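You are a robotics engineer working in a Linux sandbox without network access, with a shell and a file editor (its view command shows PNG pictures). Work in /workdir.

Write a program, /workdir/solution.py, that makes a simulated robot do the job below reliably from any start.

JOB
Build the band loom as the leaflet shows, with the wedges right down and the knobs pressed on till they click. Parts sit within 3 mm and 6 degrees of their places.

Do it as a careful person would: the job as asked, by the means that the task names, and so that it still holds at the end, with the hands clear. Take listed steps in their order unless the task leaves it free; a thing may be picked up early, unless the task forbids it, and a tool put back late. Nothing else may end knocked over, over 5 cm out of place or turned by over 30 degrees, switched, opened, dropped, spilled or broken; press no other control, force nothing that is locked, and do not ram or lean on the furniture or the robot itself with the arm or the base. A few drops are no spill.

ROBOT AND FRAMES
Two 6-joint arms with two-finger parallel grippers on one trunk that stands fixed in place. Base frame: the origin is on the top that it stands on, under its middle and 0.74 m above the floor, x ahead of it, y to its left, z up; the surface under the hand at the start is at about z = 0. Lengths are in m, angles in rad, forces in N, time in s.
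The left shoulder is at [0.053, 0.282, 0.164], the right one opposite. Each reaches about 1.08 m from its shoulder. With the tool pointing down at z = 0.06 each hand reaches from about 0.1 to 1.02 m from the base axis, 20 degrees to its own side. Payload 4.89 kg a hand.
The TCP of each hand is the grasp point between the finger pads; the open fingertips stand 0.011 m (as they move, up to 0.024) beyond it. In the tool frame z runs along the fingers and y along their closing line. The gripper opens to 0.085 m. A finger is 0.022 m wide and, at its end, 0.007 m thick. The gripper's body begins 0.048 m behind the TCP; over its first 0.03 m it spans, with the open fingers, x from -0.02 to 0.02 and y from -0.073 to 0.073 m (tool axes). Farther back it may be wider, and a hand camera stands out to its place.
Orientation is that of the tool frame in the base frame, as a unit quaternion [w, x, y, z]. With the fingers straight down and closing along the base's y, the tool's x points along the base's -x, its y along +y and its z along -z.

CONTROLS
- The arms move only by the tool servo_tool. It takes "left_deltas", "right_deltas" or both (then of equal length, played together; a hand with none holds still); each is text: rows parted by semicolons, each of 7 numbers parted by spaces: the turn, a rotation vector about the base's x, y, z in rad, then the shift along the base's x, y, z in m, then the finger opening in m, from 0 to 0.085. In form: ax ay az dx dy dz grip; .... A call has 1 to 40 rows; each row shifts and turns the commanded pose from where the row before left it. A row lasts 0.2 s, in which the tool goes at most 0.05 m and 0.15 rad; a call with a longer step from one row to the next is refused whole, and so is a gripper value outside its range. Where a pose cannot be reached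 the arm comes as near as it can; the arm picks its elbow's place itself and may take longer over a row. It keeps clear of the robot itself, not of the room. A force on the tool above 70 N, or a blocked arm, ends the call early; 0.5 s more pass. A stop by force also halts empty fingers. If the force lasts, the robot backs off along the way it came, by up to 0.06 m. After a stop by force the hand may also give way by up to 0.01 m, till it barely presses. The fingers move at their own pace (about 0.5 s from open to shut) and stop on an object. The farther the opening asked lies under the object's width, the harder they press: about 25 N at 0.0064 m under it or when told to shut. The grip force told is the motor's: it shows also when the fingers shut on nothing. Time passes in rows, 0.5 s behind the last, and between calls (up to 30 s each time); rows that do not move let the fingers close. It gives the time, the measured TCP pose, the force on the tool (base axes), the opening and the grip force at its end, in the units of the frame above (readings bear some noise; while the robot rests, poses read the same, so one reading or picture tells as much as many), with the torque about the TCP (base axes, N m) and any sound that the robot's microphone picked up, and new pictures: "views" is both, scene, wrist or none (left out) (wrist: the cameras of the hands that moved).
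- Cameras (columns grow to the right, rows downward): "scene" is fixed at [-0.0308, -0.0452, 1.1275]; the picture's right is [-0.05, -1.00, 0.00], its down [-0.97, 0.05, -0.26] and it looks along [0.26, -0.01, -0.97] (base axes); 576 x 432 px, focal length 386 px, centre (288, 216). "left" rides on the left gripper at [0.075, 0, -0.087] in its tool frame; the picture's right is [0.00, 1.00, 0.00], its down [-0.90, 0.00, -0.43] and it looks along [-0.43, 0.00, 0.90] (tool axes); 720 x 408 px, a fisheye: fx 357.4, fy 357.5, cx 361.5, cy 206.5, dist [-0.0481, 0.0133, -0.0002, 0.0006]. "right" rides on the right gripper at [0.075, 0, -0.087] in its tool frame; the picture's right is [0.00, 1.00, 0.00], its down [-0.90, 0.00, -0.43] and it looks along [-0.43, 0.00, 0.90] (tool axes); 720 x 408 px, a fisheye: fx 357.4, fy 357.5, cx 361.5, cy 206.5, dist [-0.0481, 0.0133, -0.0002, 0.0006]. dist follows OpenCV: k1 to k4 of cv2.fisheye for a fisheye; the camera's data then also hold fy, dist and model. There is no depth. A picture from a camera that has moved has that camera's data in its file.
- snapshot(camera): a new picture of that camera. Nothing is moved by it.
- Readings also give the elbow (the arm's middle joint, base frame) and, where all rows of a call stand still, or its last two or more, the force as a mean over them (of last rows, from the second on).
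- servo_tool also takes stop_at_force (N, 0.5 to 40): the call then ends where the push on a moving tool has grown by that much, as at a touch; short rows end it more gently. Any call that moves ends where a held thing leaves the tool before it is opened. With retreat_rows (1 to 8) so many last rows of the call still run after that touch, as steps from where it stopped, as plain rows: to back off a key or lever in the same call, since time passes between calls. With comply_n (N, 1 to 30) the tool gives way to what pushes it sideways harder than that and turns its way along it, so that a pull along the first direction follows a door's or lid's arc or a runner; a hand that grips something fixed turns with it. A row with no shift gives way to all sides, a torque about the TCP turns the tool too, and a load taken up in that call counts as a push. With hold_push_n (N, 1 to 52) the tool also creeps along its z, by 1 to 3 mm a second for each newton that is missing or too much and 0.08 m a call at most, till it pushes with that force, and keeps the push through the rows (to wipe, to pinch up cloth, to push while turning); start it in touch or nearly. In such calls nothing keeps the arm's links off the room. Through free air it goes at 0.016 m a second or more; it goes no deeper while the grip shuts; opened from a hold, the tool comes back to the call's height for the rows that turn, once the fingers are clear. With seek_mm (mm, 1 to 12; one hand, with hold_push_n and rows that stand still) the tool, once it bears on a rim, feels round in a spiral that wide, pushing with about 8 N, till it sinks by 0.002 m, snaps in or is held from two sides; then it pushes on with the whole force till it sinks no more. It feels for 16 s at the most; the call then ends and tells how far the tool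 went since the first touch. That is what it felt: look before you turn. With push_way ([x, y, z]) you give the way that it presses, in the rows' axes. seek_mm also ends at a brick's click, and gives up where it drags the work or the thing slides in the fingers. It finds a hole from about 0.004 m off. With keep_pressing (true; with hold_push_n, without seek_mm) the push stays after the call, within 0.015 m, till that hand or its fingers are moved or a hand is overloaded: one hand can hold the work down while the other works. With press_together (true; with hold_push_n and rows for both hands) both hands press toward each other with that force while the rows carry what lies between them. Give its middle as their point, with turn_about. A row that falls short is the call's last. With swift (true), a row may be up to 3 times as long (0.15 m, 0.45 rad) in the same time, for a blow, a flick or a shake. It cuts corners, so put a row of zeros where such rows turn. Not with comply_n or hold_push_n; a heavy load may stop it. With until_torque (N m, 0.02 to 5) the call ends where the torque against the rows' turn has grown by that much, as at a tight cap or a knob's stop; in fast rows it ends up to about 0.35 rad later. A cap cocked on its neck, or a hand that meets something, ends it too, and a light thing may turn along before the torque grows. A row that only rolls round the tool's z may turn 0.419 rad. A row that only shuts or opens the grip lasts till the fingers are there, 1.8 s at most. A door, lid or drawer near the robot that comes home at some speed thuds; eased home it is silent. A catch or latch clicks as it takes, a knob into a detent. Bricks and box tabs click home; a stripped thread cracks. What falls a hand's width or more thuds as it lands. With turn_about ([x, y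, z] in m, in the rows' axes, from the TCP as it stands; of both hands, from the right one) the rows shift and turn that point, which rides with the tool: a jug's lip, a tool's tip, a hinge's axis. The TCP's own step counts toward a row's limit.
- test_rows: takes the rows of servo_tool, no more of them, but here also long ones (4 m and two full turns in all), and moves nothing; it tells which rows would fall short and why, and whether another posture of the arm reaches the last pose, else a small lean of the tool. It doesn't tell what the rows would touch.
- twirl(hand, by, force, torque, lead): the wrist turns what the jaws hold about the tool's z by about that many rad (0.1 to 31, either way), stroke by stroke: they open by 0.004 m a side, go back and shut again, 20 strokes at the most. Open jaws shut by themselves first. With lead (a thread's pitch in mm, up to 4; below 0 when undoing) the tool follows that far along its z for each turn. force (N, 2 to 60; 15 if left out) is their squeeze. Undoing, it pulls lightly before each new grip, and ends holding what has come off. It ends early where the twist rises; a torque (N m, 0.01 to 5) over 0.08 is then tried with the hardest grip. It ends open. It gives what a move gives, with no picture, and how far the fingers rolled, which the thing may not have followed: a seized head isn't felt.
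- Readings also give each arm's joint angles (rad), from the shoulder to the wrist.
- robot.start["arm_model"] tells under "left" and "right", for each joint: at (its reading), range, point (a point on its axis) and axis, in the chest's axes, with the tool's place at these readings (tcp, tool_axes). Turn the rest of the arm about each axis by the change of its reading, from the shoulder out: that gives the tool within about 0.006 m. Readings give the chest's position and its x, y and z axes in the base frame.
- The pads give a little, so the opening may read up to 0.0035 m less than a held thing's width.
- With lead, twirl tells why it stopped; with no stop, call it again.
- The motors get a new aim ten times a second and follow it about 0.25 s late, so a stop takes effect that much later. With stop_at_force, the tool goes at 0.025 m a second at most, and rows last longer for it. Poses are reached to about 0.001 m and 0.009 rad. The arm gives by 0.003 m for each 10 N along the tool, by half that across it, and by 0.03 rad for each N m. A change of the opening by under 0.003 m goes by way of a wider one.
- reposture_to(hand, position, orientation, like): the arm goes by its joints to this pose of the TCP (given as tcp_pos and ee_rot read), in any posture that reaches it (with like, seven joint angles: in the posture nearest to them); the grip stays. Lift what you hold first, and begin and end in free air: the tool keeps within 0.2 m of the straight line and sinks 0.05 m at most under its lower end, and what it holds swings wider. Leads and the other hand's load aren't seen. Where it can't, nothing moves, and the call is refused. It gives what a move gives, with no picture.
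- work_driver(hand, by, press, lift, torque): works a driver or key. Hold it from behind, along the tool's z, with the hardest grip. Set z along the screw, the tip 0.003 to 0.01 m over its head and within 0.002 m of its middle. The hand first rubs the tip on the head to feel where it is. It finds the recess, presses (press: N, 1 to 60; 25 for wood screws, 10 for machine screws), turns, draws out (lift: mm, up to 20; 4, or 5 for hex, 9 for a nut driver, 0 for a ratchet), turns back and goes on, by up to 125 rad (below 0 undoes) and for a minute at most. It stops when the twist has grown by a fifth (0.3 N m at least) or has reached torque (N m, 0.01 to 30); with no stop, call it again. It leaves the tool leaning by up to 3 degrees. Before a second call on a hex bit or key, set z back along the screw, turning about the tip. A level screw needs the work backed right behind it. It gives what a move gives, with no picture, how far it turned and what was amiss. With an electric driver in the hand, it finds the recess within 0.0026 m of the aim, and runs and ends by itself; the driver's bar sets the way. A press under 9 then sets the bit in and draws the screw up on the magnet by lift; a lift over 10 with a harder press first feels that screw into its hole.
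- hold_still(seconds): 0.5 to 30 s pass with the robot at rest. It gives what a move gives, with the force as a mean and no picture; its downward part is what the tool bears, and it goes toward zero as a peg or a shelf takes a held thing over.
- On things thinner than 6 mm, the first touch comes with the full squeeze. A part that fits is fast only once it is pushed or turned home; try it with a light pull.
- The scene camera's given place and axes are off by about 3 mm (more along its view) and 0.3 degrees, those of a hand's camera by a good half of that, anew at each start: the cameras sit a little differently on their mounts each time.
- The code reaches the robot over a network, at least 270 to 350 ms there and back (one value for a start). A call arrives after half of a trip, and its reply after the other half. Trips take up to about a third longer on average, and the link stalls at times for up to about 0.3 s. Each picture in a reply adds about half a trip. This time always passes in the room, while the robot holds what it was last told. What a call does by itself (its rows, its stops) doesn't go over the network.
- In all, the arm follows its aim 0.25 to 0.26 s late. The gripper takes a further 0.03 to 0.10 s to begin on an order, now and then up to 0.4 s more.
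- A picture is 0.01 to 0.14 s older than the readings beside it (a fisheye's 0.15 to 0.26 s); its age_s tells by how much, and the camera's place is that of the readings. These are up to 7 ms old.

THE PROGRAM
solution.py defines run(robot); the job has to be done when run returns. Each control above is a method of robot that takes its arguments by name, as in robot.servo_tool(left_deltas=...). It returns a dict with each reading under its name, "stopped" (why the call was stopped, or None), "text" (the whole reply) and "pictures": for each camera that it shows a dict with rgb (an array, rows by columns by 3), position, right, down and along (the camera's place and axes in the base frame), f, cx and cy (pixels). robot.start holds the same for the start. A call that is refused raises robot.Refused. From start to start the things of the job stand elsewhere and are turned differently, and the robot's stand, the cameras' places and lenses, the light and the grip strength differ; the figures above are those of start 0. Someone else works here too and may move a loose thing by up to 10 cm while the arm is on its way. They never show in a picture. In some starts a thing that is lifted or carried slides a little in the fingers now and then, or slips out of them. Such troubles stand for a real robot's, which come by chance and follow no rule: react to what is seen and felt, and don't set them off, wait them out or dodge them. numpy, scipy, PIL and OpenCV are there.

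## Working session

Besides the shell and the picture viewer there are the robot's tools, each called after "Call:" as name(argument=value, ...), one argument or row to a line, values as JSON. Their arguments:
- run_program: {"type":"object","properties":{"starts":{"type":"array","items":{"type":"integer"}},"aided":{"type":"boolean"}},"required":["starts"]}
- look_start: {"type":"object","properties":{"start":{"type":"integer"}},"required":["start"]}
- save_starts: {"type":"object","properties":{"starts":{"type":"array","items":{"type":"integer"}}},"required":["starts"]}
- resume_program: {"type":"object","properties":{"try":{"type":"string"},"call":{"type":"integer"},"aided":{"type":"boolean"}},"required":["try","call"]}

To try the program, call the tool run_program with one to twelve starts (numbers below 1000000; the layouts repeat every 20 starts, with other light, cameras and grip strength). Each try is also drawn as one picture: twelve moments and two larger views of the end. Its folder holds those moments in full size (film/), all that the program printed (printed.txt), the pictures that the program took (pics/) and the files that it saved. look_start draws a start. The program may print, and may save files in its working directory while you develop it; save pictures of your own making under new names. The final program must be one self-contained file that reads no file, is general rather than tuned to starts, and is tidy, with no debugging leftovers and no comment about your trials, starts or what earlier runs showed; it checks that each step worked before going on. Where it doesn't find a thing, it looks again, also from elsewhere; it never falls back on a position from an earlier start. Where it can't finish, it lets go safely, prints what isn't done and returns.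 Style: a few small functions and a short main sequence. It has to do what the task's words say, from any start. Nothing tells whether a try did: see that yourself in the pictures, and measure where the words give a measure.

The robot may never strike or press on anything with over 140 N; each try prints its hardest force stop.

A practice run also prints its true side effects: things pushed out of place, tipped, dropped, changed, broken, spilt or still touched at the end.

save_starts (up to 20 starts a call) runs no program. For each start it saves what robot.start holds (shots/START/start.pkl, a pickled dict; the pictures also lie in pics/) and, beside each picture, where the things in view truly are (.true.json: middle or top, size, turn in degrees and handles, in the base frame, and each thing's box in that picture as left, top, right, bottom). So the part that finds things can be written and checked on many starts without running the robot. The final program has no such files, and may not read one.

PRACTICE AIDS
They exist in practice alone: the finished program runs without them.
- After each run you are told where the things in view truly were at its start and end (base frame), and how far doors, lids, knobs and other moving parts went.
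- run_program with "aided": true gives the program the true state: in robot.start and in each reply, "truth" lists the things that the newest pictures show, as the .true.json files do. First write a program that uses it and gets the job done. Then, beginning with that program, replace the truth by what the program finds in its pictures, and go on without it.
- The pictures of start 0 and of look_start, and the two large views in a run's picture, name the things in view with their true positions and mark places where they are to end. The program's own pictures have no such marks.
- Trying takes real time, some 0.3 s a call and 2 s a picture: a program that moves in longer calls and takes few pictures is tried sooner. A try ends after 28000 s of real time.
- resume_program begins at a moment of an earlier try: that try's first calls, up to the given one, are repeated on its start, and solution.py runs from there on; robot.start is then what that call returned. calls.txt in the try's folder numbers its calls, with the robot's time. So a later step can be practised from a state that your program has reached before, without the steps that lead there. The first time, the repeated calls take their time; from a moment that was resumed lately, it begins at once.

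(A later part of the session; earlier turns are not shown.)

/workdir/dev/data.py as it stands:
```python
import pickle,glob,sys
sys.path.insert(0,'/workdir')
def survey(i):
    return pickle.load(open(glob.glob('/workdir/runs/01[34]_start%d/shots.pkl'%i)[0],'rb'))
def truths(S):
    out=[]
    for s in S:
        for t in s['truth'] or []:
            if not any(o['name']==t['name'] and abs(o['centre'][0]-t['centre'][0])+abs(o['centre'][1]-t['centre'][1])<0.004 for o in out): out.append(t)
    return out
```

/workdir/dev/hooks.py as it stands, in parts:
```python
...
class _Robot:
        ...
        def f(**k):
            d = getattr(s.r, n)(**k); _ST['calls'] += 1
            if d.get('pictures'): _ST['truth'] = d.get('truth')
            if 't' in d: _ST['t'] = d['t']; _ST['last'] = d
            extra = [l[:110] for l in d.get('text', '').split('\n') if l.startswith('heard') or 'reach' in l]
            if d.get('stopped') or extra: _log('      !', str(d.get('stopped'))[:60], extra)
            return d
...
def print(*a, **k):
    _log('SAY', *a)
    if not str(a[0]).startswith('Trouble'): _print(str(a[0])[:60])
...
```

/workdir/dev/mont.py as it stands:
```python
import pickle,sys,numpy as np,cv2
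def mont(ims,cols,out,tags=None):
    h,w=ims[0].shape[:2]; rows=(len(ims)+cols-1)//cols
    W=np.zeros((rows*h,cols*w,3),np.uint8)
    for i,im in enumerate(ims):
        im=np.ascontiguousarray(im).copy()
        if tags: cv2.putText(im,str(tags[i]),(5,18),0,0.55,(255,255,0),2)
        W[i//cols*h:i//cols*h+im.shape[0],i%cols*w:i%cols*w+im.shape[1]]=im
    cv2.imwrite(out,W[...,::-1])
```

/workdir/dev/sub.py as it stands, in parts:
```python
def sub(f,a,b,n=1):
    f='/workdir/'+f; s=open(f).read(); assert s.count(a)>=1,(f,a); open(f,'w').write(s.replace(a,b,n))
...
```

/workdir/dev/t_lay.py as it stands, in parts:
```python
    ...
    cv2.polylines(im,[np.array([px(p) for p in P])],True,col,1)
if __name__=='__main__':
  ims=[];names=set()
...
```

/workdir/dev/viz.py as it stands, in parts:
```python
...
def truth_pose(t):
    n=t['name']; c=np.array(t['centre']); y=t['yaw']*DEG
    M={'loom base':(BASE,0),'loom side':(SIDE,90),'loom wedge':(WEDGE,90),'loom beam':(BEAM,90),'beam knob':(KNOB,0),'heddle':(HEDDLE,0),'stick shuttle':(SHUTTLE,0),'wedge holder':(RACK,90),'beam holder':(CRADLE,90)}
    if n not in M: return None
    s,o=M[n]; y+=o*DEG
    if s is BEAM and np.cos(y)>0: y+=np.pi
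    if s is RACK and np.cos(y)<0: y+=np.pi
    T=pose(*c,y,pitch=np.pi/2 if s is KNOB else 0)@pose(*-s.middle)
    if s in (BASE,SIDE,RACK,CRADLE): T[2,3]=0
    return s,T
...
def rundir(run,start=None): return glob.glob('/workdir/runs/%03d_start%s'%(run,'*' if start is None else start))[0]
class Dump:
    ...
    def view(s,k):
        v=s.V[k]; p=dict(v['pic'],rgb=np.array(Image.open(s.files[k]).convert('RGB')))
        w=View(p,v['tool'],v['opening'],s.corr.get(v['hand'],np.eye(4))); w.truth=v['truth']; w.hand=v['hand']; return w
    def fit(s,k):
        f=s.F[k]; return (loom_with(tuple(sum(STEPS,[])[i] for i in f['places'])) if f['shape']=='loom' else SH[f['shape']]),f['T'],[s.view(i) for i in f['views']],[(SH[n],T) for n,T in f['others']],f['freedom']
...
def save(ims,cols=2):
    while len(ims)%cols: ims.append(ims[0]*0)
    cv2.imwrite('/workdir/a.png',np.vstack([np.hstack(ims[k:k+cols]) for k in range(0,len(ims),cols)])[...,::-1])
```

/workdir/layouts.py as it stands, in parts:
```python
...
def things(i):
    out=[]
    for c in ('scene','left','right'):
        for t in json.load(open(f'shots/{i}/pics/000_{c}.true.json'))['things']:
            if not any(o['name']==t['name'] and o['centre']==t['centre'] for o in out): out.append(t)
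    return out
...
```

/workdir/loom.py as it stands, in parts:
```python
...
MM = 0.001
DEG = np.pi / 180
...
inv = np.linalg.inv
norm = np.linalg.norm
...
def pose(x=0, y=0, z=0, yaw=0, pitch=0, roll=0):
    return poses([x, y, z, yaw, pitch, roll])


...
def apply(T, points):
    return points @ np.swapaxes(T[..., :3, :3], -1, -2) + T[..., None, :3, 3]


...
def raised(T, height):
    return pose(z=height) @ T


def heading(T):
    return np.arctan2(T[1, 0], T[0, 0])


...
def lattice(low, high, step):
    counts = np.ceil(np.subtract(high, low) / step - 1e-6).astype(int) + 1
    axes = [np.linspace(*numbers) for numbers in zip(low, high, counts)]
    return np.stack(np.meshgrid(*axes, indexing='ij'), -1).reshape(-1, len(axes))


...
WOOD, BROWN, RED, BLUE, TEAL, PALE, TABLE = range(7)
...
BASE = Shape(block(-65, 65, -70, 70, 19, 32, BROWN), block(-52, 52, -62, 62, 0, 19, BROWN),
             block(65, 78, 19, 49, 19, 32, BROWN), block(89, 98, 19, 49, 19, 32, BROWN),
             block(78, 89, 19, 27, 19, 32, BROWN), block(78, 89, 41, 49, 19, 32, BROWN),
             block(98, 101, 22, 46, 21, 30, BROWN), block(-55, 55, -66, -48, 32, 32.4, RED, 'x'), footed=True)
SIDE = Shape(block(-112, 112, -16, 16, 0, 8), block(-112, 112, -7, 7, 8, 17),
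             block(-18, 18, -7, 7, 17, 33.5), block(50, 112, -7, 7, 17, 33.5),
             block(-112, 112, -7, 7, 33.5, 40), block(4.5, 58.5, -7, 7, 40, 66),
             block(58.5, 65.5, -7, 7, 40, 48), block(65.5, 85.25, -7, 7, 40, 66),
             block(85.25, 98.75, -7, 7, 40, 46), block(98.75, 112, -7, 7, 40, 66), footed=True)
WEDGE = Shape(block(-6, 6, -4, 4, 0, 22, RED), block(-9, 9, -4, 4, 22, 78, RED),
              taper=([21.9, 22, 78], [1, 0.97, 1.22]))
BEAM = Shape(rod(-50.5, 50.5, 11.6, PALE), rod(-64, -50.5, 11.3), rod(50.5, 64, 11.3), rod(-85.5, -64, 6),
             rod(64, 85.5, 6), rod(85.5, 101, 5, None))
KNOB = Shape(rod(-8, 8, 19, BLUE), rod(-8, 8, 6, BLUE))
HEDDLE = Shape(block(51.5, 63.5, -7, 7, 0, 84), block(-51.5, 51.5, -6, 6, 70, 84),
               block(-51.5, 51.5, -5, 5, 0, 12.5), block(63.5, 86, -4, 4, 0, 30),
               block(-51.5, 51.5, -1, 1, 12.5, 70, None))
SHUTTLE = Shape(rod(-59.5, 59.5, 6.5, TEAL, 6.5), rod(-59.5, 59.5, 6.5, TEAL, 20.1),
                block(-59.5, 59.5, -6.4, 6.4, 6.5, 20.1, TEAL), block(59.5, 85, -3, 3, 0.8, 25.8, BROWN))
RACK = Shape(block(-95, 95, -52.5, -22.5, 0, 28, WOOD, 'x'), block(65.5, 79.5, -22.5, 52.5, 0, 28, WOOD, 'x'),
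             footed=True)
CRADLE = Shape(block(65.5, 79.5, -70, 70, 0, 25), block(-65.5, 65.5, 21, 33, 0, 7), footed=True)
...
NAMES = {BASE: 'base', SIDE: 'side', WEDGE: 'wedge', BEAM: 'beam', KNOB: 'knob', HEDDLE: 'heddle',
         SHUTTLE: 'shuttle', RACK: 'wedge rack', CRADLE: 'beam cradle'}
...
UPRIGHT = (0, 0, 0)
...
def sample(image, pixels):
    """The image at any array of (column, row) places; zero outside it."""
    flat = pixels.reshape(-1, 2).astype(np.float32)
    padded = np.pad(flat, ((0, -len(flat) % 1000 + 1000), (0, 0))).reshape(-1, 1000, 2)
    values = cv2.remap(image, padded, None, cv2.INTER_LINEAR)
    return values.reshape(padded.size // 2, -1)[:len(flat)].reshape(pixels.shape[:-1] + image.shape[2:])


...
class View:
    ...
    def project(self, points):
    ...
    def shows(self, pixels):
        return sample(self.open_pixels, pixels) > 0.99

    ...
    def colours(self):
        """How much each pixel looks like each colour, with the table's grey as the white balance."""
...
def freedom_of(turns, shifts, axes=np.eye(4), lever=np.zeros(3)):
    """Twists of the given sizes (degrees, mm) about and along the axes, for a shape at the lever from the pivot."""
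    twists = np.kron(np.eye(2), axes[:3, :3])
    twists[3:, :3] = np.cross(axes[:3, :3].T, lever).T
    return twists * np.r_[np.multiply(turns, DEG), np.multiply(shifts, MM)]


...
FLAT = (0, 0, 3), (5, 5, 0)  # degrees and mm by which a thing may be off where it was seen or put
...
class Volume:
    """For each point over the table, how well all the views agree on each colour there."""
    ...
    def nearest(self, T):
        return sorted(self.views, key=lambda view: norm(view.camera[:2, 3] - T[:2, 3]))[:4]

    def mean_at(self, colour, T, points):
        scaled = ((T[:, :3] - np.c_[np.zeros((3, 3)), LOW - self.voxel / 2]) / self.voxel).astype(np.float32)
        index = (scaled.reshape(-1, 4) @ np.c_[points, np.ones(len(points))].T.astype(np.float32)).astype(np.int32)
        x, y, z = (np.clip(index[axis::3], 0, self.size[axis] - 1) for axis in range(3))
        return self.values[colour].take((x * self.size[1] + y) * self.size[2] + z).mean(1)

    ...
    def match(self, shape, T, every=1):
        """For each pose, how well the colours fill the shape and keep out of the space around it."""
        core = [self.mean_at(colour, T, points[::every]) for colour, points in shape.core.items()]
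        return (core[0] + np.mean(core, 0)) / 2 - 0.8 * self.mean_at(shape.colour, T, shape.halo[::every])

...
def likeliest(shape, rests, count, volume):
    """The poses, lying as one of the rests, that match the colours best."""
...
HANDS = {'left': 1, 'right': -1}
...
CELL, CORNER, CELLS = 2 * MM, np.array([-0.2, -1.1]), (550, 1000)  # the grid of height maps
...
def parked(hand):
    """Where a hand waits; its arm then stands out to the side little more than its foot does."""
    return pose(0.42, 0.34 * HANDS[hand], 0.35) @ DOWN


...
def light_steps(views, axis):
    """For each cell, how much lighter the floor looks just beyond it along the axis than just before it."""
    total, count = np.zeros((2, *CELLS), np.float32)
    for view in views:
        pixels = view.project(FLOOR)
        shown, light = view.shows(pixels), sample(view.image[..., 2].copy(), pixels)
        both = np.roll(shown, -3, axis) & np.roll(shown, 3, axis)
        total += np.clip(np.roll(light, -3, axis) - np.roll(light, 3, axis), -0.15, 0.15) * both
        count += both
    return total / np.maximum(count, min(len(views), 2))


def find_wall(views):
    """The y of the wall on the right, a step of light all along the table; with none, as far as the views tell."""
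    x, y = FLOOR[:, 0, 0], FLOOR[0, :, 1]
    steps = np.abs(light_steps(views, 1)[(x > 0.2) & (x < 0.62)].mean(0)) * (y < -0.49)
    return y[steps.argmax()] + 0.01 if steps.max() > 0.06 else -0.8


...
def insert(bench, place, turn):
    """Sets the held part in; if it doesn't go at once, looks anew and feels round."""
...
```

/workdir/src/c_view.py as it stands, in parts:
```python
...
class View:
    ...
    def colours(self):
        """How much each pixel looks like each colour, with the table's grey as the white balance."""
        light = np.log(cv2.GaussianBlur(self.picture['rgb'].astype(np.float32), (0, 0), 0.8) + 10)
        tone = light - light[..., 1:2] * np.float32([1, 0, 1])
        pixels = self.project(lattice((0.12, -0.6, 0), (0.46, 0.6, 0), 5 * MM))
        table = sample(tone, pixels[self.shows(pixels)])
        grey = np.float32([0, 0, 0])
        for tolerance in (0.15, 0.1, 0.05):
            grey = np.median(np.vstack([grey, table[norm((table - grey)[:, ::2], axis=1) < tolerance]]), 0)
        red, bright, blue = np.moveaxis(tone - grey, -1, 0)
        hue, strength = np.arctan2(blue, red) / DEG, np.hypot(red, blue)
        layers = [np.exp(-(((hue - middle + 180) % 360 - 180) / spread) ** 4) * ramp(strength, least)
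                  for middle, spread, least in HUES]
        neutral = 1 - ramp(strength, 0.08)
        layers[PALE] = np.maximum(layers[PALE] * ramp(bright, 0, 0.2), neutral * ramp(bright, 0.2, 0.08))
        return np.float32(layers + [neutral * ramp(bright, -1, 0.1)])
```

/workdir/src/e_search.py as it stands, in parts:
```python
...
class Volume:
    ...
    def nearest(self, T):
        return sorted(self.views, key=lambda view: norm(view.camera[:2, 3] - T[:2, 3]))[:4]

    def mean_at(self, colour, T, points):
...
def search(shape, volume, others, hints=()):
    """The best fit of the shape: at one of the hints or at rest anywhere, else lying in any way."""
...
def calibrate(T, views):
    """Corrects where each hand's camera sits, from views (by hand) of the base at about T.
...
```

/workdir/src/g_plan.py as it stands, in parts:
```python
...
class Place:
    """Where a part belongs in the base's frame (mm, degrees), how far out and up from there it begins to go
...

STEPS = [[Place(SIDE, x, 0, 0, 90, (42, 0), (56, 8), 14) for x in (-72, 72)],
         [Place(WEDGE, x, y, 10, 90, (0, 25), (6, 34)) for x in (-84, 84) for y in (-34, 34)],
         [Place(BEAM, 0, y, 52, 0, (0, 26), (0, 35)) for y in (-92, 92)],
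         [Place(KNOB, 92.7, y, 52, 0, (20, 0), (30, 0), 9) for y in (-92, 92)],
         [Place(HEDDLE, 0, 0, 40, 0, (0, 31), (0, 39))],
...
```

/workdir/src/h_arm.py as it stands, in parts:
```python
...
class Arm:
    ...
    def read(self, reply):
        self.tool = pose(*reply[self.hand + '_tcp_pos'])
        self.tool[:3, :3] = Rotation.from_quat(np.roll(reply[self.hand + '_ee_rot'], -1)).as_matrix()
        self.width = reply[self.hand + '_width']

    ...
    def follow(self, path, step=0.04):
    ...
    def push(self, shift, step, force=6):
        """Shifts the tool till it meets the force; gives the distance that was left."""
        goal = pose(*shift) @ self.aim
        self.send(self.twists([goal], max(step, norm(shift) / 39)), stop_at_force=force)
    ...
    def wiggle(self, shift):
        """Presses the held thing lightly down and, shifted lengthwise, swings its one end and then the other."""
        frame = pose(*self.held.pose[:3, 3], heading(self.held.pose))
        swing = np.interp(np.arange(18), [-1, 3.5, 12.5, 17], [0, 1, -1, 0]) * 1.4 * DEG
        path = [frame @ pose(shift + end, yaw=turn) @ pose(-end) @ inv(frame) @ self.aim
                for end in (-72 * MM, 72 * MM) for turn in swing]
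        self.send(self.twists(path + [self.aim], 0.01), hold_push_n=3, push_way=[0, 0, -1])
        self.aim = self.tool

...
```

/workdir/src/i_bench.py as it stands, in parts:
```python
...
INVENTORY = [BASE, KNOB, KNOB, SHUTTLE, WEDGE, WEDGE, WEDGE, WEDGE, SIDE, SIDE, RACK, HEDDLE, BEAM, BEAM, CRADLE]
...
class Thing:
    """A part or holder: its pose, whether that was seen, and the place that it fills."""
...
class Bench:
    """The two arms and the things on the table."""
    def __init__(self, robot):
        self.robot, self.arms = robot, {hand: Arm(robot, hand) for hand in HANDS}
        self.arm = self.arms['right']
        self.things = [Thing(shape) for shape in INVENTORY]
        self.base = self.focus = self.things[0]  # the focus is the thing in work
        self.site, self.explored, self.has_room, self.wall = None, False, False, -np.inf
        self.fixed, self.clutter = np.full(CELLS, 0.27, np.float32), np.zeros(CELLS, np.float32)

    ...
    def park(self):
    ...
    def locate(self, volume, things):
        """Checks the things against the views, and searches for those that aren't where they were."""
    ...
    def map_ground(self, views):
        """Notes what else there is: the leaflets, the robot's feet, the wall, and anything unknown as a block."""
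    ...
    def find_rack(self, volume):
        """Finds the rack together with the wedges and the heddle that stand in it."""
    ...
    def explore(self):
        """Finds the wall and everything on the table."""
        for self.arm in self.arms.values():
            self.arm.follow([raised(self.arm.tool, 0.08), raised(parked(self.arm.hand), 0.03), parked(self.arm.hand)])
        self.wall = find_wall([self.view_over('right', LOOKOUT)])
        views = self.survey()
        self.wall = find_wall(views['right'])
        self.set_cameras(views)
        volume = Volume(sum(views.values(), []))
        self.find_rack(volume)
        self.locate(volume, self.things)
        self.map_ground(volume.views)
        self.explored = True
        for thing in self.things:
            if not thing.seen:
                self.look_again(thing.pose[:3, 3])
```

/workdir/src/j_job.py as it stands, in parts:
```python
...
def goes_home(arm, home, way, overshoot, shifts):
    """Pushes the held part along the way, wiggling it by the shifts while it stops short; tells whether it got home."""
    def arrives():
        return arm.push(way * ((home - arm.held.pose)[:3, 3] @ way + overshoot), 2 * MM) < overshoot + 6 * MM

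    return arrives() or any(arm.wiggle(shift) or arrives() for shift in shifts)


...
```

```bash
cd /workdir; cat /tmp/plan.txt | cut -c1-900; for s in 94 85; do echo == $s; cut -c1-130 runs/025_start$s/log.txt | grep -v "fit#" | head -40; done; for s in 80 82; do echo == $s; grep "PICK\|SAY\|wiggle\|push 2[0-9]\|push 3[0-9]\|ASIDE" runs/025_start$s/log.txt | cut -c1-70 | sed -n '/PICK beam/,$p'; done
```

```text
The loom is built.
8 site 23,37,74(5.4) Rkn/44^36*(1.7) Rba(5.1)(5.1)(3.6)(3.6)(5.7) Lkn/45^28*(5.1)(5.1)(3.6)(3.6) Rsi/19^8(5.1) Rsi/19^9(3.4)(2.3)(2.1)(2.1)(3.4)(2.3)(2.1)(2.1)(3.4)(2.3)(2.1)(2.1)(3.4)(2.3)(2.1)(2.1) Rwe^84(3.4)(2.1)(2.1)(3.4)(2.1)(2.1)(3.4)(2.1)(2.1) Rwe^83(3.4)(2.1)(3.4)(2.1) Rwe^108(3.4) Rwe^83(inf)(4.9)(7.1)(4.9) Rbe/19^108(7.1) Rbe^88(5.2)(4.6)(5.5)(4.8) Rkn^73(5.5) Rkn^72(0.3) Rhe^111(5.6) Rsh^104 | 158 calls 1535 rows 67s
The loom is built.
14 site 59,0,-124(0.0) Rkn^27*(5.2) Rba(3.5)(2.0)(3.4)(1.5)(0.5) Rkn^83*(3.5)(2.0)(3.4)(1.5) Rsi^39(3.4) Rsi/20^38(2.8)(3.2)(1.9)(2.2)(2.6)(3.2)(1.7)(2.0)(2.6)(3.7)(1.7)(2.0)(2.6)(3.2)(1.7)(2.0) Rwe^82(2.8)(3.2)(1.9)(2.6)(3.2)(1.7)(2.6)(3.7)(1.7) Rwe^83(2.8)(3.2)(2.6)(3.2) Rwe^83(3.2) Rwe/20^86(6.3)(inf)(5.5)(inf) Rbe/20^85(inf)(5.4) Rbe/20^41*(3.2) Rbe/20^110(5.3)(5.7)(5.4)(5.7) Rkn/44^72(5.7) Rkn/45^72(0.8) Rhe^110(4.9) Rsh^106 | 163 calls 1479 rows 56s
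== 94
[4] wall -0.972
[25] wall -0.972
[25]   search base q0.56 n1534 at 271 -356 0 err 1 1 0
[32] calibrate ['-0.1 0.4 -1.0 | 1.8 -0.1 -2.1', '-1.0 2.1 -1.6 | -0.4 0.3 -1.1'] err 1 -1 0
[32]   search kit q0.60 n1746 at 226 -78 0 err 1 -1 0
[32]   search knob q0.58 n452 at 445 -412 8 err 1 -1 0
[32]   search knob q0.58 n410 at 431 -337 8 err 1 -1 0
[32]   search shuttle q0.71 n229 at 260 -789 0 err 1 -3 -1
[32]   search side q0.62 n1260 at 421 -585 0 err 2 -1 -0
[32]   search side q0.57 n1414 at 271 -202 0 err 1 -1 0
[32]   search beam q0.60 n574 at 219 -637 20 err 1 -2 1
[32]   search beam q0.58 n714 at 216 -581 20 err 2 -2 1
[32]   search beam cradle q0.69 n600 at 219 -635 0 err 1 -3 -0
[32] site 37 1 -119
[32] SAY Trouble: there is no way to drag the base.
[39]   search loom q0.58 n1582 at 271 -358 0 err 1 -1 0
[39] site 36 5 -120
[39] SAY Trouble: there is no way to drag the base.
[46]   search loom q0.59 n1577 at 271 -358 0 err 1 -1 0
[46] site 38 9 -119
[46] SAY Trouble: there is no way to drag the base.
[53]   search loom q0.58 n1623 at 271 -358 0 err 1 -1 0
[53] site 43 2 -121
[53] SAY Trouble: there is no way to drag the base.
[54] SAY Not done: side not in place, side not in place, wedge not in place, wedge not in place, wedge not in place, wedge not in 
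[54] END t=320 cpu=157
== 85
[4] wall -0.640
[25] wall -0.632
[25]   search base q0.10 n1488 at 216 -40 0 err 33 2 0
[38] SAY Trouble: the base was not seen well enough to set the cameras.
[40]       ! None ['right hand out of reach, approached as far as the arm can: row 7 (row 7: joint 6 at its end (1 is at the shoul
[40] SAY Trouble: the right arm fell short.
[42]       ! None ['right hand out of reach, approached as far as the arm can: row 4 (row 4: joint 6 at its end (1 is at the shoul
[42] SAY Trouble: the right arm fell short.
[44]       ! None ['right hand out of reach, approached as far as the arm can: row 4 (row 4: joint 6 at its end (1 is at the shoul
[44] SAY Trouble: the right arm fell short.
[45] SAY Not done: side not in place, side not in place, wedge not in place, wedge not in place, wedge not in place, wedge not in 
[45] END t=155 cpu=16
== 80
[126] PICK beam right at 327 -287 20 lean 20 cost 4.1 t=346 cpu=92
[137]     push 29 left 4.0 f 0.0 1.0 0.9
[140] PICK beam right at 328 -342 20 lean 20 cost 4.1 t=383 cpu=95
[149]     push 29 left 6.5 f -0.1 1.2 0.3
[152] PICK knob right at 464 -137 8 lean 45 cost 10.8 t=413 cpu=98
[174] ASIDE knob
[174] PICK knob left at 442 6 8 lean 44 cost 8.3 t=465 cpu=104
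[182]     push 31 left 3.8 f -0.1 0.1 1.2
[184] PICK knob left at 415 193 19 lean 0 cost 5.6 t=496 cpu=105
[206] PICK heddle left at 226 260 8 lean 0 cost 2.4 t=544 cpu=108
[215]     push 35 left 3.3 f -0.1 -0.1 0.1
[218] PICK shuttle right at 269 -505 0 lean 39 cost 8.0 t=573 cpu=111
[229]     push 27 left 23.4 f 0.3 0.5 0.7
[230]     wiggle 0.0 -> z 66.8 f -3.2 0.4 3.4
[231]     push 22 left 14.7 f -0.4 -0.1 0.9
[232]     wiggle 2.2 -> z 56.9 f -1.0 1.2 2.3
[234]     wiggle -2.2 -> z 55.1 f -0.9 -3.2 3.7
[239]     push 27 left 16.7 f 0.6 -0.7 -0.3
[240]     wiggle 0.0 -> z 54.9 f -2.6 -0.1 2.0
[242]     wiggle 2.2 -> z 53.0 f -0.5 3.6 4.1
[253] SAY The loom is built.
== 82
[190] PICK beam right at 354 -245 20 lean 0 cost 2.5 t=627 cpu=135
[200]     push 30 left 4.7 f -0.3 0.5 -0.2
[203] PICK beam right at 354 -300 20 lean 0 cost 3.2 t=658 cpu=138
[212]     push 28 left 3.3 f 0.2 0.8 1.0
[215] PICK knob right at 450 -170 19 lean 0 cost 6.3 t=686 cpu=142
[236] PICK knob left at 495 281 19 lean 0 cost 4.9 t=737 cpu=145
[258] PICK heddle left at 312 290 8 lean 0 cost 1.1 t=794 cpu=149
[267]     push 35 left 3.4 f 0.3 -0.2 0.2
[270] PICK shuttle right at 339 -451 0 lean 0 cost 6.4 t=824 cpu=152
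[281]     push 28 left 12.0 f -1.0 0.5 1.2
[282]     wiggle 0.0 -> z 54.9 f -0.4 -0.3 3.7
[292] SAY Trouble: the shuttle does not sit in its place.
[299] PICK shuttle left at 296 8 49 lean 0 cost 9.1 t=916 cpu=161
[310]     push 27 left 4.5 f 0.0 0.7 1.1
[320] SAY The loom is built.
```

```bash
cd /workdir; for s in 80 82; do echo == $s; sed -n '/PICK shuttle/,$p' runs/025_start$s/log.txt | grep -v "notch\|stopped" | cut -c1-125 | head -48; done
```

```text
== 80
[218] PICK shuttle right at 269 -505 0 lean 39 cost 8.0 t=573 cpu=111
[221]     fit#72 pick shuttle v58 q0.68 n90 d 1.2 0.6 0.0 / 0.0 0.0 -0.2 err 1 -0 -1
[223]     push 40 left 0.3 f 1.7 -1.2 0.3
[224]     grip 0 -> 10.7
[226]   insert 0 -62 48
[227]     fit#73 loom_f loom v59 q0.60 n286 d 1.1 0.9 0.0 / 0.0 0.0 0.0 err 1 -3 0
[228]     bring 2.0 3.1 3.6 -0.2 -0.0 -0.3
[229]     push 27 left 23.4 f 0.3 0.5 0.7
[230]     wiggle 0.0 -> z 66.8 f -3.2 0.4 3.4
[231]     push 22 left 14.7 f -0.4 -0.1 0.9
[232]     wiggle 2.2 -> z 56.9 f -1.0 1.2 2.3
[233]     push 12 left 11.6 f -0.6 0.6 -0.2
[234]     wiggle -2.2 -> z 55.1 f -0.9 -3.2 3.7
[235]     push 10 left 10.5 f -1.5 0.2 1.1
[236]     bring 1.0 -5.6 -3.8 0.2 -0.3 0.4
[237]     fit#76 hand shuttle v60 q0.53 n62 d 0.4 -0.6 -0.8 / -0.1 -1.0 0.5 err 1 2 1
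[237]     fit#77 loom_f loom v60 q0.51 n256 d -0.8 1.8 0.0 / 0.0 0.0 -0.7 err 1 -1 0
[238]     bring -3.7 3.8 -6.2 -0.2 0.1 0.1
[239]     push 27 left 16.7 f 0.6 -0.7 -0.3
[240]     wiggle 0.0 -> z 54.9 f -2.6 -0.1 2.0
[241]     push 10 left 10.0 f -0.9 -0.5 0.8
[242]     wiggle 2.2 -> z 53.0 f -0.5 3.6 4.1
[243]     push 8 left 8.2 f -0.8 0.3 0.4
[244]     grip 22 -> 21.8
[246]     fit#80 mount loom v61 q0.56 n317 d 1.9 1.6 0.0 / 0.0 0.0 -1.1 err 1 -2 0
[246]     fit#81 sits shuttle v61 q0.70 n93 d -0.9 0.5 -0.0 / -0.0 -0.0 -0.3 err 1 0 -0
[246]   is_in shuttle True 1.0 0.3
[246] INSPECT
[252]     fit#82 inspec loom v62,63,64 q0.41 n1993 d -1.4 0.1 -0.0 / 0.0 0.0 -0.4 err 1 -1 0
[252]     fit#83 sits knob v62,63,64 q0.54 n216 d 1.2 -0.5 0.3 / -0.0 0.3 -0.2 err 1 -1 0
[252]   is_in knob True 1.3 0.4
[252]     fit#84 sits knob v62,63,64 q0.54 n162 d -0.1 -0.5 -0.0 / -0.0 0.9 0.1 err 1 0 -0
[252]   is_in knob True 0.5 0.9
[252]     fit#85 sits shuttle v62,63,64 q0.51 n375 d 1.3 0.2 -0.4 / 2.0 -0.4 -0.1 err 1 -0 -1
[252]   is_in shuttle True 1.4 2.1
[252]     fit#86 sits wedge v62,63,64 q0.65 n126 d 0.4 0.0 0.1 / 0.3 -0.2 0.2 err 1 -0 0
[252]   is_in wedge True 0.4 0.4
[252]     fit#87 sits wedge v62,63,64 q0.68 n100 d 0.5 -0.5 0.1 / -0.1 0.3 0.1 err 1 -1 0
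[252]   is_in wedge True 0.7 0.3
[252]     fit#88 sits wedge v62,63,64 q0.55 n34 d -0.8 0.7 0.3 / -0.0 -0.5 -0.3 err 1 -0 0
[252]   is_in wedge True 1.1 0.5
[252]     fit#89 sits wedge v62,63,64 q0.64 n54 d -0.5 0.6 0.1 / -0.5 -0.1 0.0 err 2 -0 0
[252]   is_in wedge True 0.8 0.5
[252]     fit#90 sits side v62,63,64 q0.61 n616 d 0.3 0.6 0.2 / -0.1 -0.1 0.2 err 1 -0 0
[252]   is_in side True 0.7 0.3
[252]     fit#91 sits side v62,63,64 q0.64 n444 d -0.3 -0.9 0.4 / -0.1 -0.2 0.4 err 1 -0 0
[252]   is_in side True 1.0 0.5
[252]     fit#92 sits heddle v62,63,64 q0.50 n829 d 1.8 -0.4 0.5 / 0.2 0.1 -0.4 err 1 -1 0
== 82
[270] PICK shuttle right at 339 -451 0 lean 0 cost 6.4 t=824 cpu=152
[273]     fit#87 pick shuttle v76 q0.63 n140 d 0.2 -0.3 0.0 / 0.0 0.0 -0.2 err -1 -0 -1
[275]     push 40 left 0.6 f -0.1 -0.5 0.1
[276]     grip 0 -> 10.9
[278]   insert 0 -62 48
[279]     fit#88 loom_f loom v77 q0.46 n422 d 0.9 0.1 0.0 / 0.0 0.0 0.1 err -3 -1 0
[280]     bring -1.6 -4.2 2.8 0.6 0.1 -0.7
[281]     push 28 left 12.0 f -1.0 0.5 1.2
[282]     wiggle 0.0 -> z 54.9 f -0.4 -0.3 3.7
[283]     push 10 left 1.8 f 1.5 -0.6 4.9
[284]     grip 22 -> 22.0
[286]     fit#91 mount loom v78 q0.49 n577 d -1.0 0.9 0.0 / 0.0 0.0 -0.2 err -3 -1 0
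[286]     fit#92 sits shuttle v78 q0.65 n142 d 0.9 0.1 0.3 / -0.0 0.1 -0.2 err -1 -0 0
[286]   is_in shuttle True 1.0 0.3
[286] INSPECT
[292]     fit#93 inspec loom v79,80,81 q0.39 n1905 d -1.0 0.0 0.0 / 0.0 0.0 -0.8 err -2 -1 0
[292]     fit#94 sits knob v79,80,81 q0.44 n159 d 1.3 0.1 0.7 / 0.0 -0.0 0.5 err -2 -0 1
[292]   is_in knob True 1.4 0.5
[292]     fit#95 sits knob v79,80,81 q0.55 n218 d -0.8 0.2 0.6 / -0.0 0.1 0.1 err -2 -1 1
[292]   is_in knob True 1.0 0.1
[292]     fit#96 sits shuttle v79,80,81 q0.54 n308 d 3.5 -0.1 1.1 / 0.6 0.1 0.5 err -1 -0 1
[292]   is_in shuttle False 3.6 0.8
[292] SAY Trouble: the shuttle does not sit in its place.
[299]     fit#97 locate loom v84,83,82 q0.40 n1913 d -0.2 0.2 0.0 / 0.0 0.0 -0.0 err -1 -1 0
[299]   search shuttle q0.50 n390 at 296 8 49 err -1 -0 1
[299]   is_in shuttle False 3.9 0.8
[299] PICK shuttle left at 296 8 49 lean 0 cost 9.1 t=916 cpu=161
[302]     fit#98 pick shuttle v85 q0.53 n148 d 0.3 0.3 -0.0 / -0.0 0.0 0.0 err -2 -1 1
[304]     push 40 left 1.0 f 0.5 0.3 0.5
[305]     grip 0 -> 11.2
[307]   insert 0 -62 48
[308]     fit#99 loom_f loom v86 q0.49 n421 d -1.2 0.6 -0.0 / 0.0 0.0 0.2 err -0 -1 0
[309]     bring -0.2 2.0 1.6 0.3 0.5 -0.2
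[310]     push 27 left 4.5 f 0.0 0.7 1.1
[311]     grip 22 -> 22.2
[313]     fit#102 mount loom v87 q0.43 n580 d 0.3 -0.2 0.0 / 0.0 0.0 -0.2 err -0 -1 0
[313]     fit#103 sits shuttle v87 q0.60 n145 d -0.1 0.6 -0.1 / -0.1 0.1 -0.1 err -2 -1 -0
[313]   is_in shuttle True 0.6 0.2
[313] INSPECT
[319]     fit#104 inspec loom v88,89,90 q0.41 n2008 d 0.3 -0.1 -0.0 / 0.0 0.0 0.0 err -1 -1 0
[319]     fit#105 sits knob v88,89,90 q0.68 n88 d 1.0 0.3 0.8 / -0.0 0.5 -0.8 err -1 0 1
[319]   is_in knob True 1.3 1.0
[319]     fit#106 sits knob v88,89,90 q0.66 n130 d -1.3 -0.0 0.8 / -0.1 -0.5 -0.7 err -0 0 1
[319]   is_in knob True 1.5 0.9
[319]     fit#107 sits shuttle v88,89,90 q0.55 n389 d -0.8 0.1 0.1 / -0.3 0.1 -0.2 err -1 0 -0
[319]   is_in shuttle True 0.8 0.3
[319]     fit#108 sits wedge v88,89,90 q0.68 n116 d -0.6 -0.3 0.3 / 0.6 0.1 -0.3 err -0 -0 0
[319]   is_in wedge True 0.7 0.7
```

```bash
cd /workdir; cat > dev/t_rel.py <<'E'
"""true places of the parts in the loom's frame, from the last views of runs"""
from viz import *
from collections import defaultdict
A=defaultdict(list)
for d in sorted(sum([glob.glob('/workdir/runs/%03d_*'%int(r)) for r in sys.argv[1:]],[])):
    if not os.path.exists(d+'/dump.pkl'): continue
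    D=Dump(d); V=[v for v in D.V[-3:] if v['truth']]
    if not V: continue
    tt=max((v['truth'] for v in V),key=len); b=[t for t in tt if t['name']=='loom base']
    W=np.array([t['centre'] for t in tt if t['name']=='loom wedge' and t['centre'][2]>0.047])
    F=[f for f in D.F if f['shape']=='loom']
    if not b or len(W)<4: continue
    T=pose(*b[0]['centre'][:2],0,heading(F[-1]['result'][0])); out=[]
    for t in tt:
        p=apply(inv(T),np.array([t['centre']]))[0]*1000
        if abs(p[:2]).max()<110 and t['name']!='loom base': A[t['name'],np.sign(round(p[0]/20)),np.sign(round(p[1]/20))].append(p)
for k in sorted(A): print(k,len(A[k]),np.round(np.mean(A[k],0),1),np.round(np.std(A[k],0),1))
E
OMP_NUM_THREADS=1 python3 dev/t_rel.py 23 25; cat /tmp/dims.py | head -50
```

```text
('beam knob', np.int64(1), np.int64(-1)) 8 [ 90.2 -93.7  52. ] [5.9 5.6 0. ]
('beam knob', np.int64(1), np.int64(1)) 7 [93.6 92.2 52. ] [1.2 1.1 0. ]
('heddle', np.int64(0), np.int64(0)) 8 [-0. -0. 82.] [1.4 0.7 0. ]
('loom beam', np.int64(0), np.int64(-1)) 8 [  5.4 -92.1  52. ] [5.5 0.6 0. ]
('loom beam', np.int64(0), np.int64(1)) 6 [ 8.7 92.1 52. ] [1.1 0.5 0. ]
('loom beam', np.int64(1), np.int64(1)) 2 [18.9 89.7 52. ] [8.5 1.8 0. ]
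('loom side', np.int64(-1), np.int64(0)) 7 [-72.8  -0.   33. ] [0.4 0.8 0. ]
('loom side', np.int64(-1), np.int64(1)) 1 [-71.9  12.8  33. ] [0. 0. 0.]
('loom side', np.int64(1), np.int64(-1)) 1 [ 71.7 -13.8  33. ] [0. 0. 0.]
('loom side', np.int64(1), np.int64(0)) 7 [72.8  0.4 33. ] [0.6 0.5 0. ]
('loom wedge', np.int64(-1), np.int64(-1)) 8 [-84.8 -32.4  49. ] [1.5 5.5 0. ]
('loom wedge', np.int64(-1), np.int64(1)) 8 [-83.2  35.5  49. ] [2.9 5.1 0. ]
('loom wedge', np.int64(1), np.int64(-1)) 8 [ 83.4 -36.   49. ] [2.6 5.  0. ]
('loom wedge', np.int64(1), np.int64(1)) 8 [85.  31.8 49. ] [1.8 5.3 0. ]
('stick shuttle', np.int64(0), np.int64(-1)) 6 [  1.1 -62.7  66.3] [1.6 3.6 8.6]
import sys; sys.path.insert(0,'/workdir/dev')
from viz import *
def data(name,who,n):
    out=[]
    for st in (60,61,62,63,64,74):
        D=Dump(rundir(23,st)); ks=[k for k,f in enumerate(D.F) if f['shape']==name and f['who'] in who and f['result'][1]>.26]
        for k in ks[:n]: s,T,V,O,fr=D.fit(k); out.append((D.F[k]['result'][0],V,O))
    return out
def tune(mk,P,DATA):
    fr=freedom_of([.3]*3,[1,1,.5])
    def q(P):
        s=mk(**P); tot=[]
        for T,V,O in DATA:
            step=np.zeros(6)
            for width in (2.,1.):
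                rows,c=all_profiles(s,moved(T,fr@step),V,O,5); o,w=nearest_edges(c,width); ch=solve(rows@fr,o,w/4,-step,width); step=step+ch
            tot.append((w*np.exp(-.5*((o-rows@fr@ch)/.7)**2)).mean())
        return np.mean(tot)
    best=q(P); print(round(best,3))
    for d in (1,.4):
        for k in P:
            for sg in (1,-1):
                while True:
                    Q=dict(P); Q[k]=round(Q[k]+sg*d,1); v=q(Q)
                    if v>best+.001: best,P=v,Q
                    else: break
        print(d,round(best,3),P,flush=True)
tune(lambda y,r,r2,j,e: Shape(rod(-y,y,r,PALE),rod(-64,-y,r2),rod(y,64,r2),rod(-e,-64,j),rod(64,e,j),rod(e,101,5,None)),dict(y=51.5,r=11.2,r2=11,j=6,e=85.5),data('beam',('pick','sits'),4))
tune(lambda y,r,t,z0,z1,top: Shape(rod(-y,y,r,TEAL,r),rod(-y,y,r,TEAL,top-r),block(-y,y,-r+.1,r-.1,r,top-r,TEAL),block(y,85,-t,t,z0,z1,BROWN)),dict(y=59.5,r=5.9,t=2.6,z0=1,z1=25,top=27.2),data('shuttle',('pick','hand','sits'),3))
```

```bash
cd /workdir; cat > /tmp/v1.py <<'E'
import sys; sys.path.insert(0,'/workdir/dev')
from viz import *
D=Dump(rundir(25,85))
V=[D.view(k) for k in range(1,10)]
for v in V: print(v.hand,np.round(v.camera[:3,3],2))
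ims=[]
for k in (4,8):
    v=V[k]; ims+=[v.picture['rgb'],(np.dstack([v.colours[BROWN],v.colours[WOOD],v.colours[RED]])*255).astype(np.uint8)]
save(ims,2)
vol=Volume(V,8*MM)
T=[truth_pose(t)[1] for v in V for t in v.truth if t['name']=='loom base'][0]
print(vol.match(BASE,np.array([T,T@pose(yaw=np.pi)])),[vol.mean_at(c,T[None],p) for c,p in BASE.core.items()],vol.mean_at(BROWN,T[None],BASE.halo))
print(fit(BASE,T,vol.nearest(T),[],freedom_of(*FLAT))[1:])
for i in range(3):
  C=likeliest(BASE,[UPRIGHT],5,vol); print([(np.round(c[:2,3],3).tolist(),round(heading(c)/DEG)) for c in C],vol.match(BASE,C).round(2))
E
rm -f a.png; OMP_NUM_THREADS=1 python3 /tmp/v1.py
```

```text
right [ 0.47 -0.5   0.49]
right [ 0.35 -0.5   0.49]
right [ 0.47 -0.32  0.49]
right [ 0.33 -0.22  0.49]
right [ 0.47 -0.08  0.49]
left [0.47 0.42 0.49]
left [0.35 0.3  0.49]
left [0.47 0.16 0.49]
left [0.33 0.08 0.49]
[0.16658922 0.12838274] [array([0.2483981], dtype=float32), array([0.14907728], dtype=float32)] [0.07122334]
(np.float64(0.5427468241523775), 1380)
[([0.211, -0.04], 10), ([0.216, -0.04], 6), ([0.217, -0.036], 2), ([0.217, -0.042], -8), ([0.222, -0.038], 12)] [0.24 0.24 0.23 0.22 0.22]
[([0.211, -0.04], 10), ([0.216, -0.04], 6), ([0.214, -0.043], -2), ([0.23, -0.035], -1), ([0.222, -0.04], 14)] [0.24 0.24 0.22 0.22 0.22]
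[([0.211, -0.04], 10), ([0.216, -0.039], 5), ([0.226, -0.035], 14), ([0.209, -0.043], -3), ([0.211, -0.036], -13)] [0.24 0.23 0.22 0.22 0.21]
```

View /workdir/a.png

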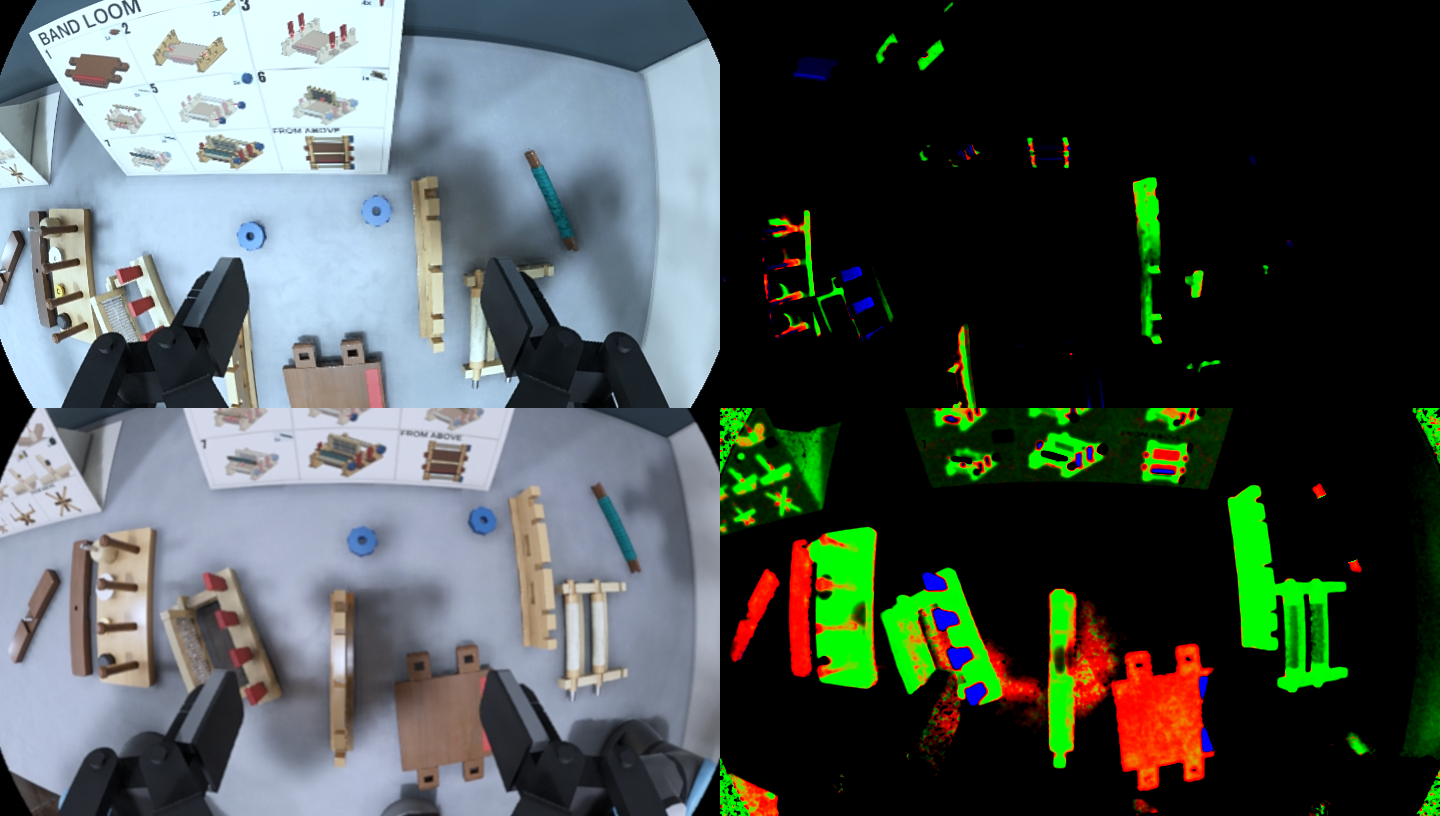

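```bash
cd /workdir; cat > /tmp/wb.py <<'E'
import sys; sys.path.insert(0,'/workdir/dev')
from viz import *
def tone(v):
    light = np.log(cv2.GaussianBlur(v.picture['rgb'].astype(np.float32), (0, 0), 0.8) + 10)
    tone = light - light[..., 1:2] * np.float32([1, 0, 1])
    pixels = v.project(lattice((0.12, -0.6, 0), (0.46, 0.6, 0), 5 * MM))
    t = sample(tone, pixels[v.shows(pixels)]); g=np.median(t,0); g0=g
    for tol in (.15,.1,.05): g=np.median(np.vstack([g,t[norm((t-g)[:,::2],axis=1)<tol]]),0)
    return np.r_[g,g0]
for d in sorted(glob.glob('/workdir/runs/02[35]_*')):
    D=Dump(d); s=d[-11:]
    for h in HANDS:
        ks=[k for k,v in enumerate(D.V[:70]) if v['hand']==h]
        G=np.array([tone(D.view(k)) for k in ks[:4]+ks[4::4]])
        s+='  %s first %s sd %s | all sd %s'%(h[0],np.round(G[0,:3],2),np.round(G[:4,:3].std(0)*100).astype(int),np.round(G[:,:3].std(0)*100).astype(int))
    print(s)
E
OMP_NUM_THREADS=1 python3 /tmp/wb.py
```

```text
023_start60  l first [-0.02  5.09  0.04] sd [0 6 0] | all sd [10 18 14]  r first [-0.04  5.12  0.04] sd [0 5 0] | all sd [ 1 17  4]
023_start61  l first [ 0.02  5.05 -0.01] sd [0 8 0] | all sd [ 7 15  6]  r first [-0.    5.08  0.01] sd [0 3 0] | all sd [ 7 14  7]
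023_start62  l first [-0.01  5.21  0.02] sd [0 9 0] | all sd [7 9 8]  r first [0.01 5.28 0.02] sd [0 7 0] | all sd [10 17 10]
023_start63  l first [-0.04  5.26  0.05] sd [0 8 0] | all sd [ 6 15  9]  r first [-0.04  5.39  0.03] sd [0 2 0] | all sd [3 8 5]
023_start64  l first [-0.05  5.06  0.04] sd [0 6 0] | all sd [ 5 13  9]  r first [-0.    5.11 -0.  ] sd [0 4 0] | all sd [ 6 13  8]
023_start68  l first [-0.01  5.13 -0.01] sd [0 7 0] | all sd [0 7 0]  r first [-0.01  5.14  0.  ] sd [0 3 0] | all sd [ 6 17  5]
023_start74  l first [-0.01  5.17  0.02] sd [0 4 0] | all sd [0 4 0]  r first [-0.    5.37  0.01] sd [0 5 0] | all sd [ 7 16 11]
023_start77  l first [-0.06  5.06  0.06] sd [0 6 0] | all sd [4 9 7]  r first [-0.03  5.2   0.03] sd [0 4 0] | all sd [0 4 0]
025_start80  l first [-0.01  4.98  0.  ] sd [0 4 0] | all sd [ 6  5 10]  r first [0.01 5.06 0.  ] sd [0 6 0] | all sd [4 8 7]
025_start82  l first [-0.03  5.1   0.04] sd [0 8 0] | all sd [ 7 17  9]  r first [-0.01  5.18  0.04] sd [0 6 0] | all sd [10 17  9]
025_start85  l first [-0.05  5.1   0.12] sd [0 8 0] | all sd [0 7 0]  r first [-0.15  5.26  0.12] sd [0 5 0] | all sd [0 6 0]
025_start94  l first [-0.09  5.32  0.07] sd [0 7 0] | all sd [0 7 0]  r first [-0.11  5.16  0.08] sd [0 2 0] | all sd [0 6 0]
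```

```bash
cd /workdir; cat > /tmp/e1.py <<'E'
import sys; sys.path.insert(0,'/workdir/dev')
from sub import *
sub('src/c_view.py','''        grey = np.float32([0, 0, 0])
        for tolerance in (0.15, 0.1, 0.05):
            grey = np.median(np.vstack([grey, table[norm((table - grey)[:, ::2], axis=1) < tolerance]]), 0)
''','''        table = np.vstack([table, np.zeros(3, np.float32)])
        grey = table[np.argsort(table[:, 0] - table[:, 2])[len(table) // 5]]  # wood is warmer than the table
        for tolerance in (0.1, 0.05):
            grey = np.median(np.vstack([grey, table[norm((table - grey)[:, ::2], axis=1) < tolerance]]), 0)
''')
sub('src/e_search.py','''        return sorted(self.views, key=lambda view: norm(view.camera[:2, 3] - T[:2, 3]))[:4]
''','''        """The four views that show the place best."""
        points = T[:3, 3] + lattice([-0.03, -0.03, 0], [0.03, 0.03, 0], 0.03)
        return sorted(self.views, key=lambda view: norm(view.camera[:3, 3] - T[:3, 3])
                      - 0.3 * view.shows(view.project(points)).mean())[:4]
''')
sub('src/g_plan.py','Place(SIDE, x, 0, 0, 90, (42, 0), (56, 8), 14) for x in (-72, 72)','Place(SIDE, x, 0, 0, 90, (41.5, 0), (56, 8), 14) for x in (-72.6, 72.6)')
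sub('src/g_plan.py','Place(KNOB, 92.7, y','Place(KNOB, 93.2, y')
sub('src/i_bench.py','''        for self.arm in self.arms.values():
            self.arm.follow([raised(self.arm.tool, 0.08), raised(parked(self.arm.hand), 0.03), parked(self.arm.hand)])
''','''        self.fixed[:] = 0.29
        for self.arm in self.arms.values():
            self.park()
''')
sub('src/i_bench.py','np.full(CELLS, 0.27, np.float32), np.zeros(CELLS, np.float32)','np.zeros((2, *CELLS), np.float32)')
sub('src/j_job.py','''    def arrives():
        return arm.push(way * ((home - arm.held.pose)[:3, 3] @ way + overshoot), 2 * MM) < overshoot + 6 * MM

    return arrives() or any(arm.wiggle(shift) or arrives() for shift in shifts)
''','''    def arrives(force):
        depth = (home - arm.held.pose)[:3, 3] @ way + overshoot
        return arm.push(way * depth, 2 * MM, force) < overshoot + 5.5 * MM

    return arrives(6) or any(arm.wiggle(shift) or arrives(13) for shift in shifts)
''')
sub('src/h_arm.py','hold_push_n=3,','hold_push_n=4,')
E
python3 /tmp/e1.py; bash dev/mk.sh
cat > dev/t_survey.py <<'E'
"""replays the search of the survey: t_survey.py RUN:START ..."""
from viz import *
import re,time
TN={BASE:'loom base',SIDE:'loom side',WEDGE:'loom wedge',BEAM:'loom beam',KNOB:'beam knob',HEDDLE:'heddle',SHUTTLE:'stick shuttle',RACK:'wedge holder',CRADLE:'beam holder'}
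def replay(run,start,quiet=False):
    d=rundir(run,start); D=Dump(d); log=open(d+'/log.txt').read()
    m=re.search(r'\[(\d+)\] calibrate',log) or re.search(r'\[(\d+)\] SAY',log); last=int(m.group(1))
    D.corr={}; V=[D.view(k) for k,v in enumerate(D.V) if v['call']<=last][1:]
    high=[v for v in V if v.camera[2,3]>0.48]
    b=Bench.__new__(Bench); b.things=[Thing(s) for s in INVENTORY]; b.base=b.focus=b.things[0]; b.fixed,b.clutter=np.zeros((2,*CELLS),np.float32)
    b.wall=find_wall([v for v in high if v.hand=='right']); t=time.time()
    f=search(BASE,Volume(high,8*MM),[]); out='%d:%d base q%.2f'%(run,start,f.quality)
    views={h:[v for v in V if v.hand==h] for h in HANDS}
    b.base.pose,C=calibrate(f.pose,views); b.base.seen=True
    for v in V: v.camera=v.camera@C[v.hand]
    vol=Volume(V); b.find_rack(vol); Q={}; s0=loom.search
    def s1(shape,*a):
        r=s0(shape,*a); Q.setdefault(shape,[]).append(r.quality); return r
    loom.search=s1; b.locate(vol,b.things); loom.search=s0; b.map_ground(V)
    for th in b.things:
        c=apply(th.pose,th.shape.middle[None])[0]; L=[t_['centre'] for v in V for t_ in v.truth or [] if t_['name']==TN[th.shape]]
        e=min(norm(c-p) for p in L)*1000 if L else -1
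        q=Q[th.shape].pop(0) if Q.get(th.shape) else None
        if q is not None or e>4: out+=' %s %s%s'%(NAMES[th.shape][:3],'' if q is None else '%.2f'%q,' ERR%d'%e if e>4 else '')
    if not quiet: print(out,'%.0fs'%(time.time()-t),flush=True)
    return b,V
if __name__=='__main__':
    for a in sys.argv[1:]:
        try: replay(*map(int,a.split(':')))
        except Trouble as e: print(a,e)
E
export OMP_NUM_THREADS=1; (python3 dev/t_survey.py 25:85 23:77 23:63 > /tmp/s1.txt 2>&1 &); cat > /tmp/d94.py <<'E'
import sys; sys.path.insert(0,'/workdir/dev')
from t_survey import *
b,V=replay(25,94)
pickle.dump(dict(things=[t.pose for t in b.things],fixed=b.fixed,clutter=b.clutter,wall=b.wall),open('/tmp/b94.pkl','wb'))
b,V=replay(23,68)
pickle.dump(dict(things=[t.pose for t in b.things],fixed=b.fixed,clutter=b.clutter,wall=b.wall),open('/tmp/b68.pkl','wb'))
E
python3 /tmp/d94.py; sleep 45; cat /tmp/s1.txt
```

```text
25:94 base q0.59 kno 0.58 kno 0.58 shu 0.70 sid 0.61 sid 0.57 bea 0.58 bea 0.59 bea 0.71 37s
23:68 base q0.47 kno 0.62 kno 0.62 shu 0.67 sid 0.54 sid 0.69 bea 0.60 bea 0.58 bea 0.75 41s
25:85 base q0.55 kno 0.57 kno 0.65 shu 0.64 sid 0.61 sid 0.55 bea 0.57 bea 0.56 bea 0.75 38s
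23:77 base q0.58 kno 0.54 kno 0.60 shu 0.65 sid 0.60 sid 0.29 ERR364 bea 0.59 bea 0.54 bea 0.77 41s
23:63 base q0.47 kno 0.63 kno 0.60 shu 0.60 sid 0.61 sid 0.61 bea 0.55 bea 0.52 bea 0.75 39s
```

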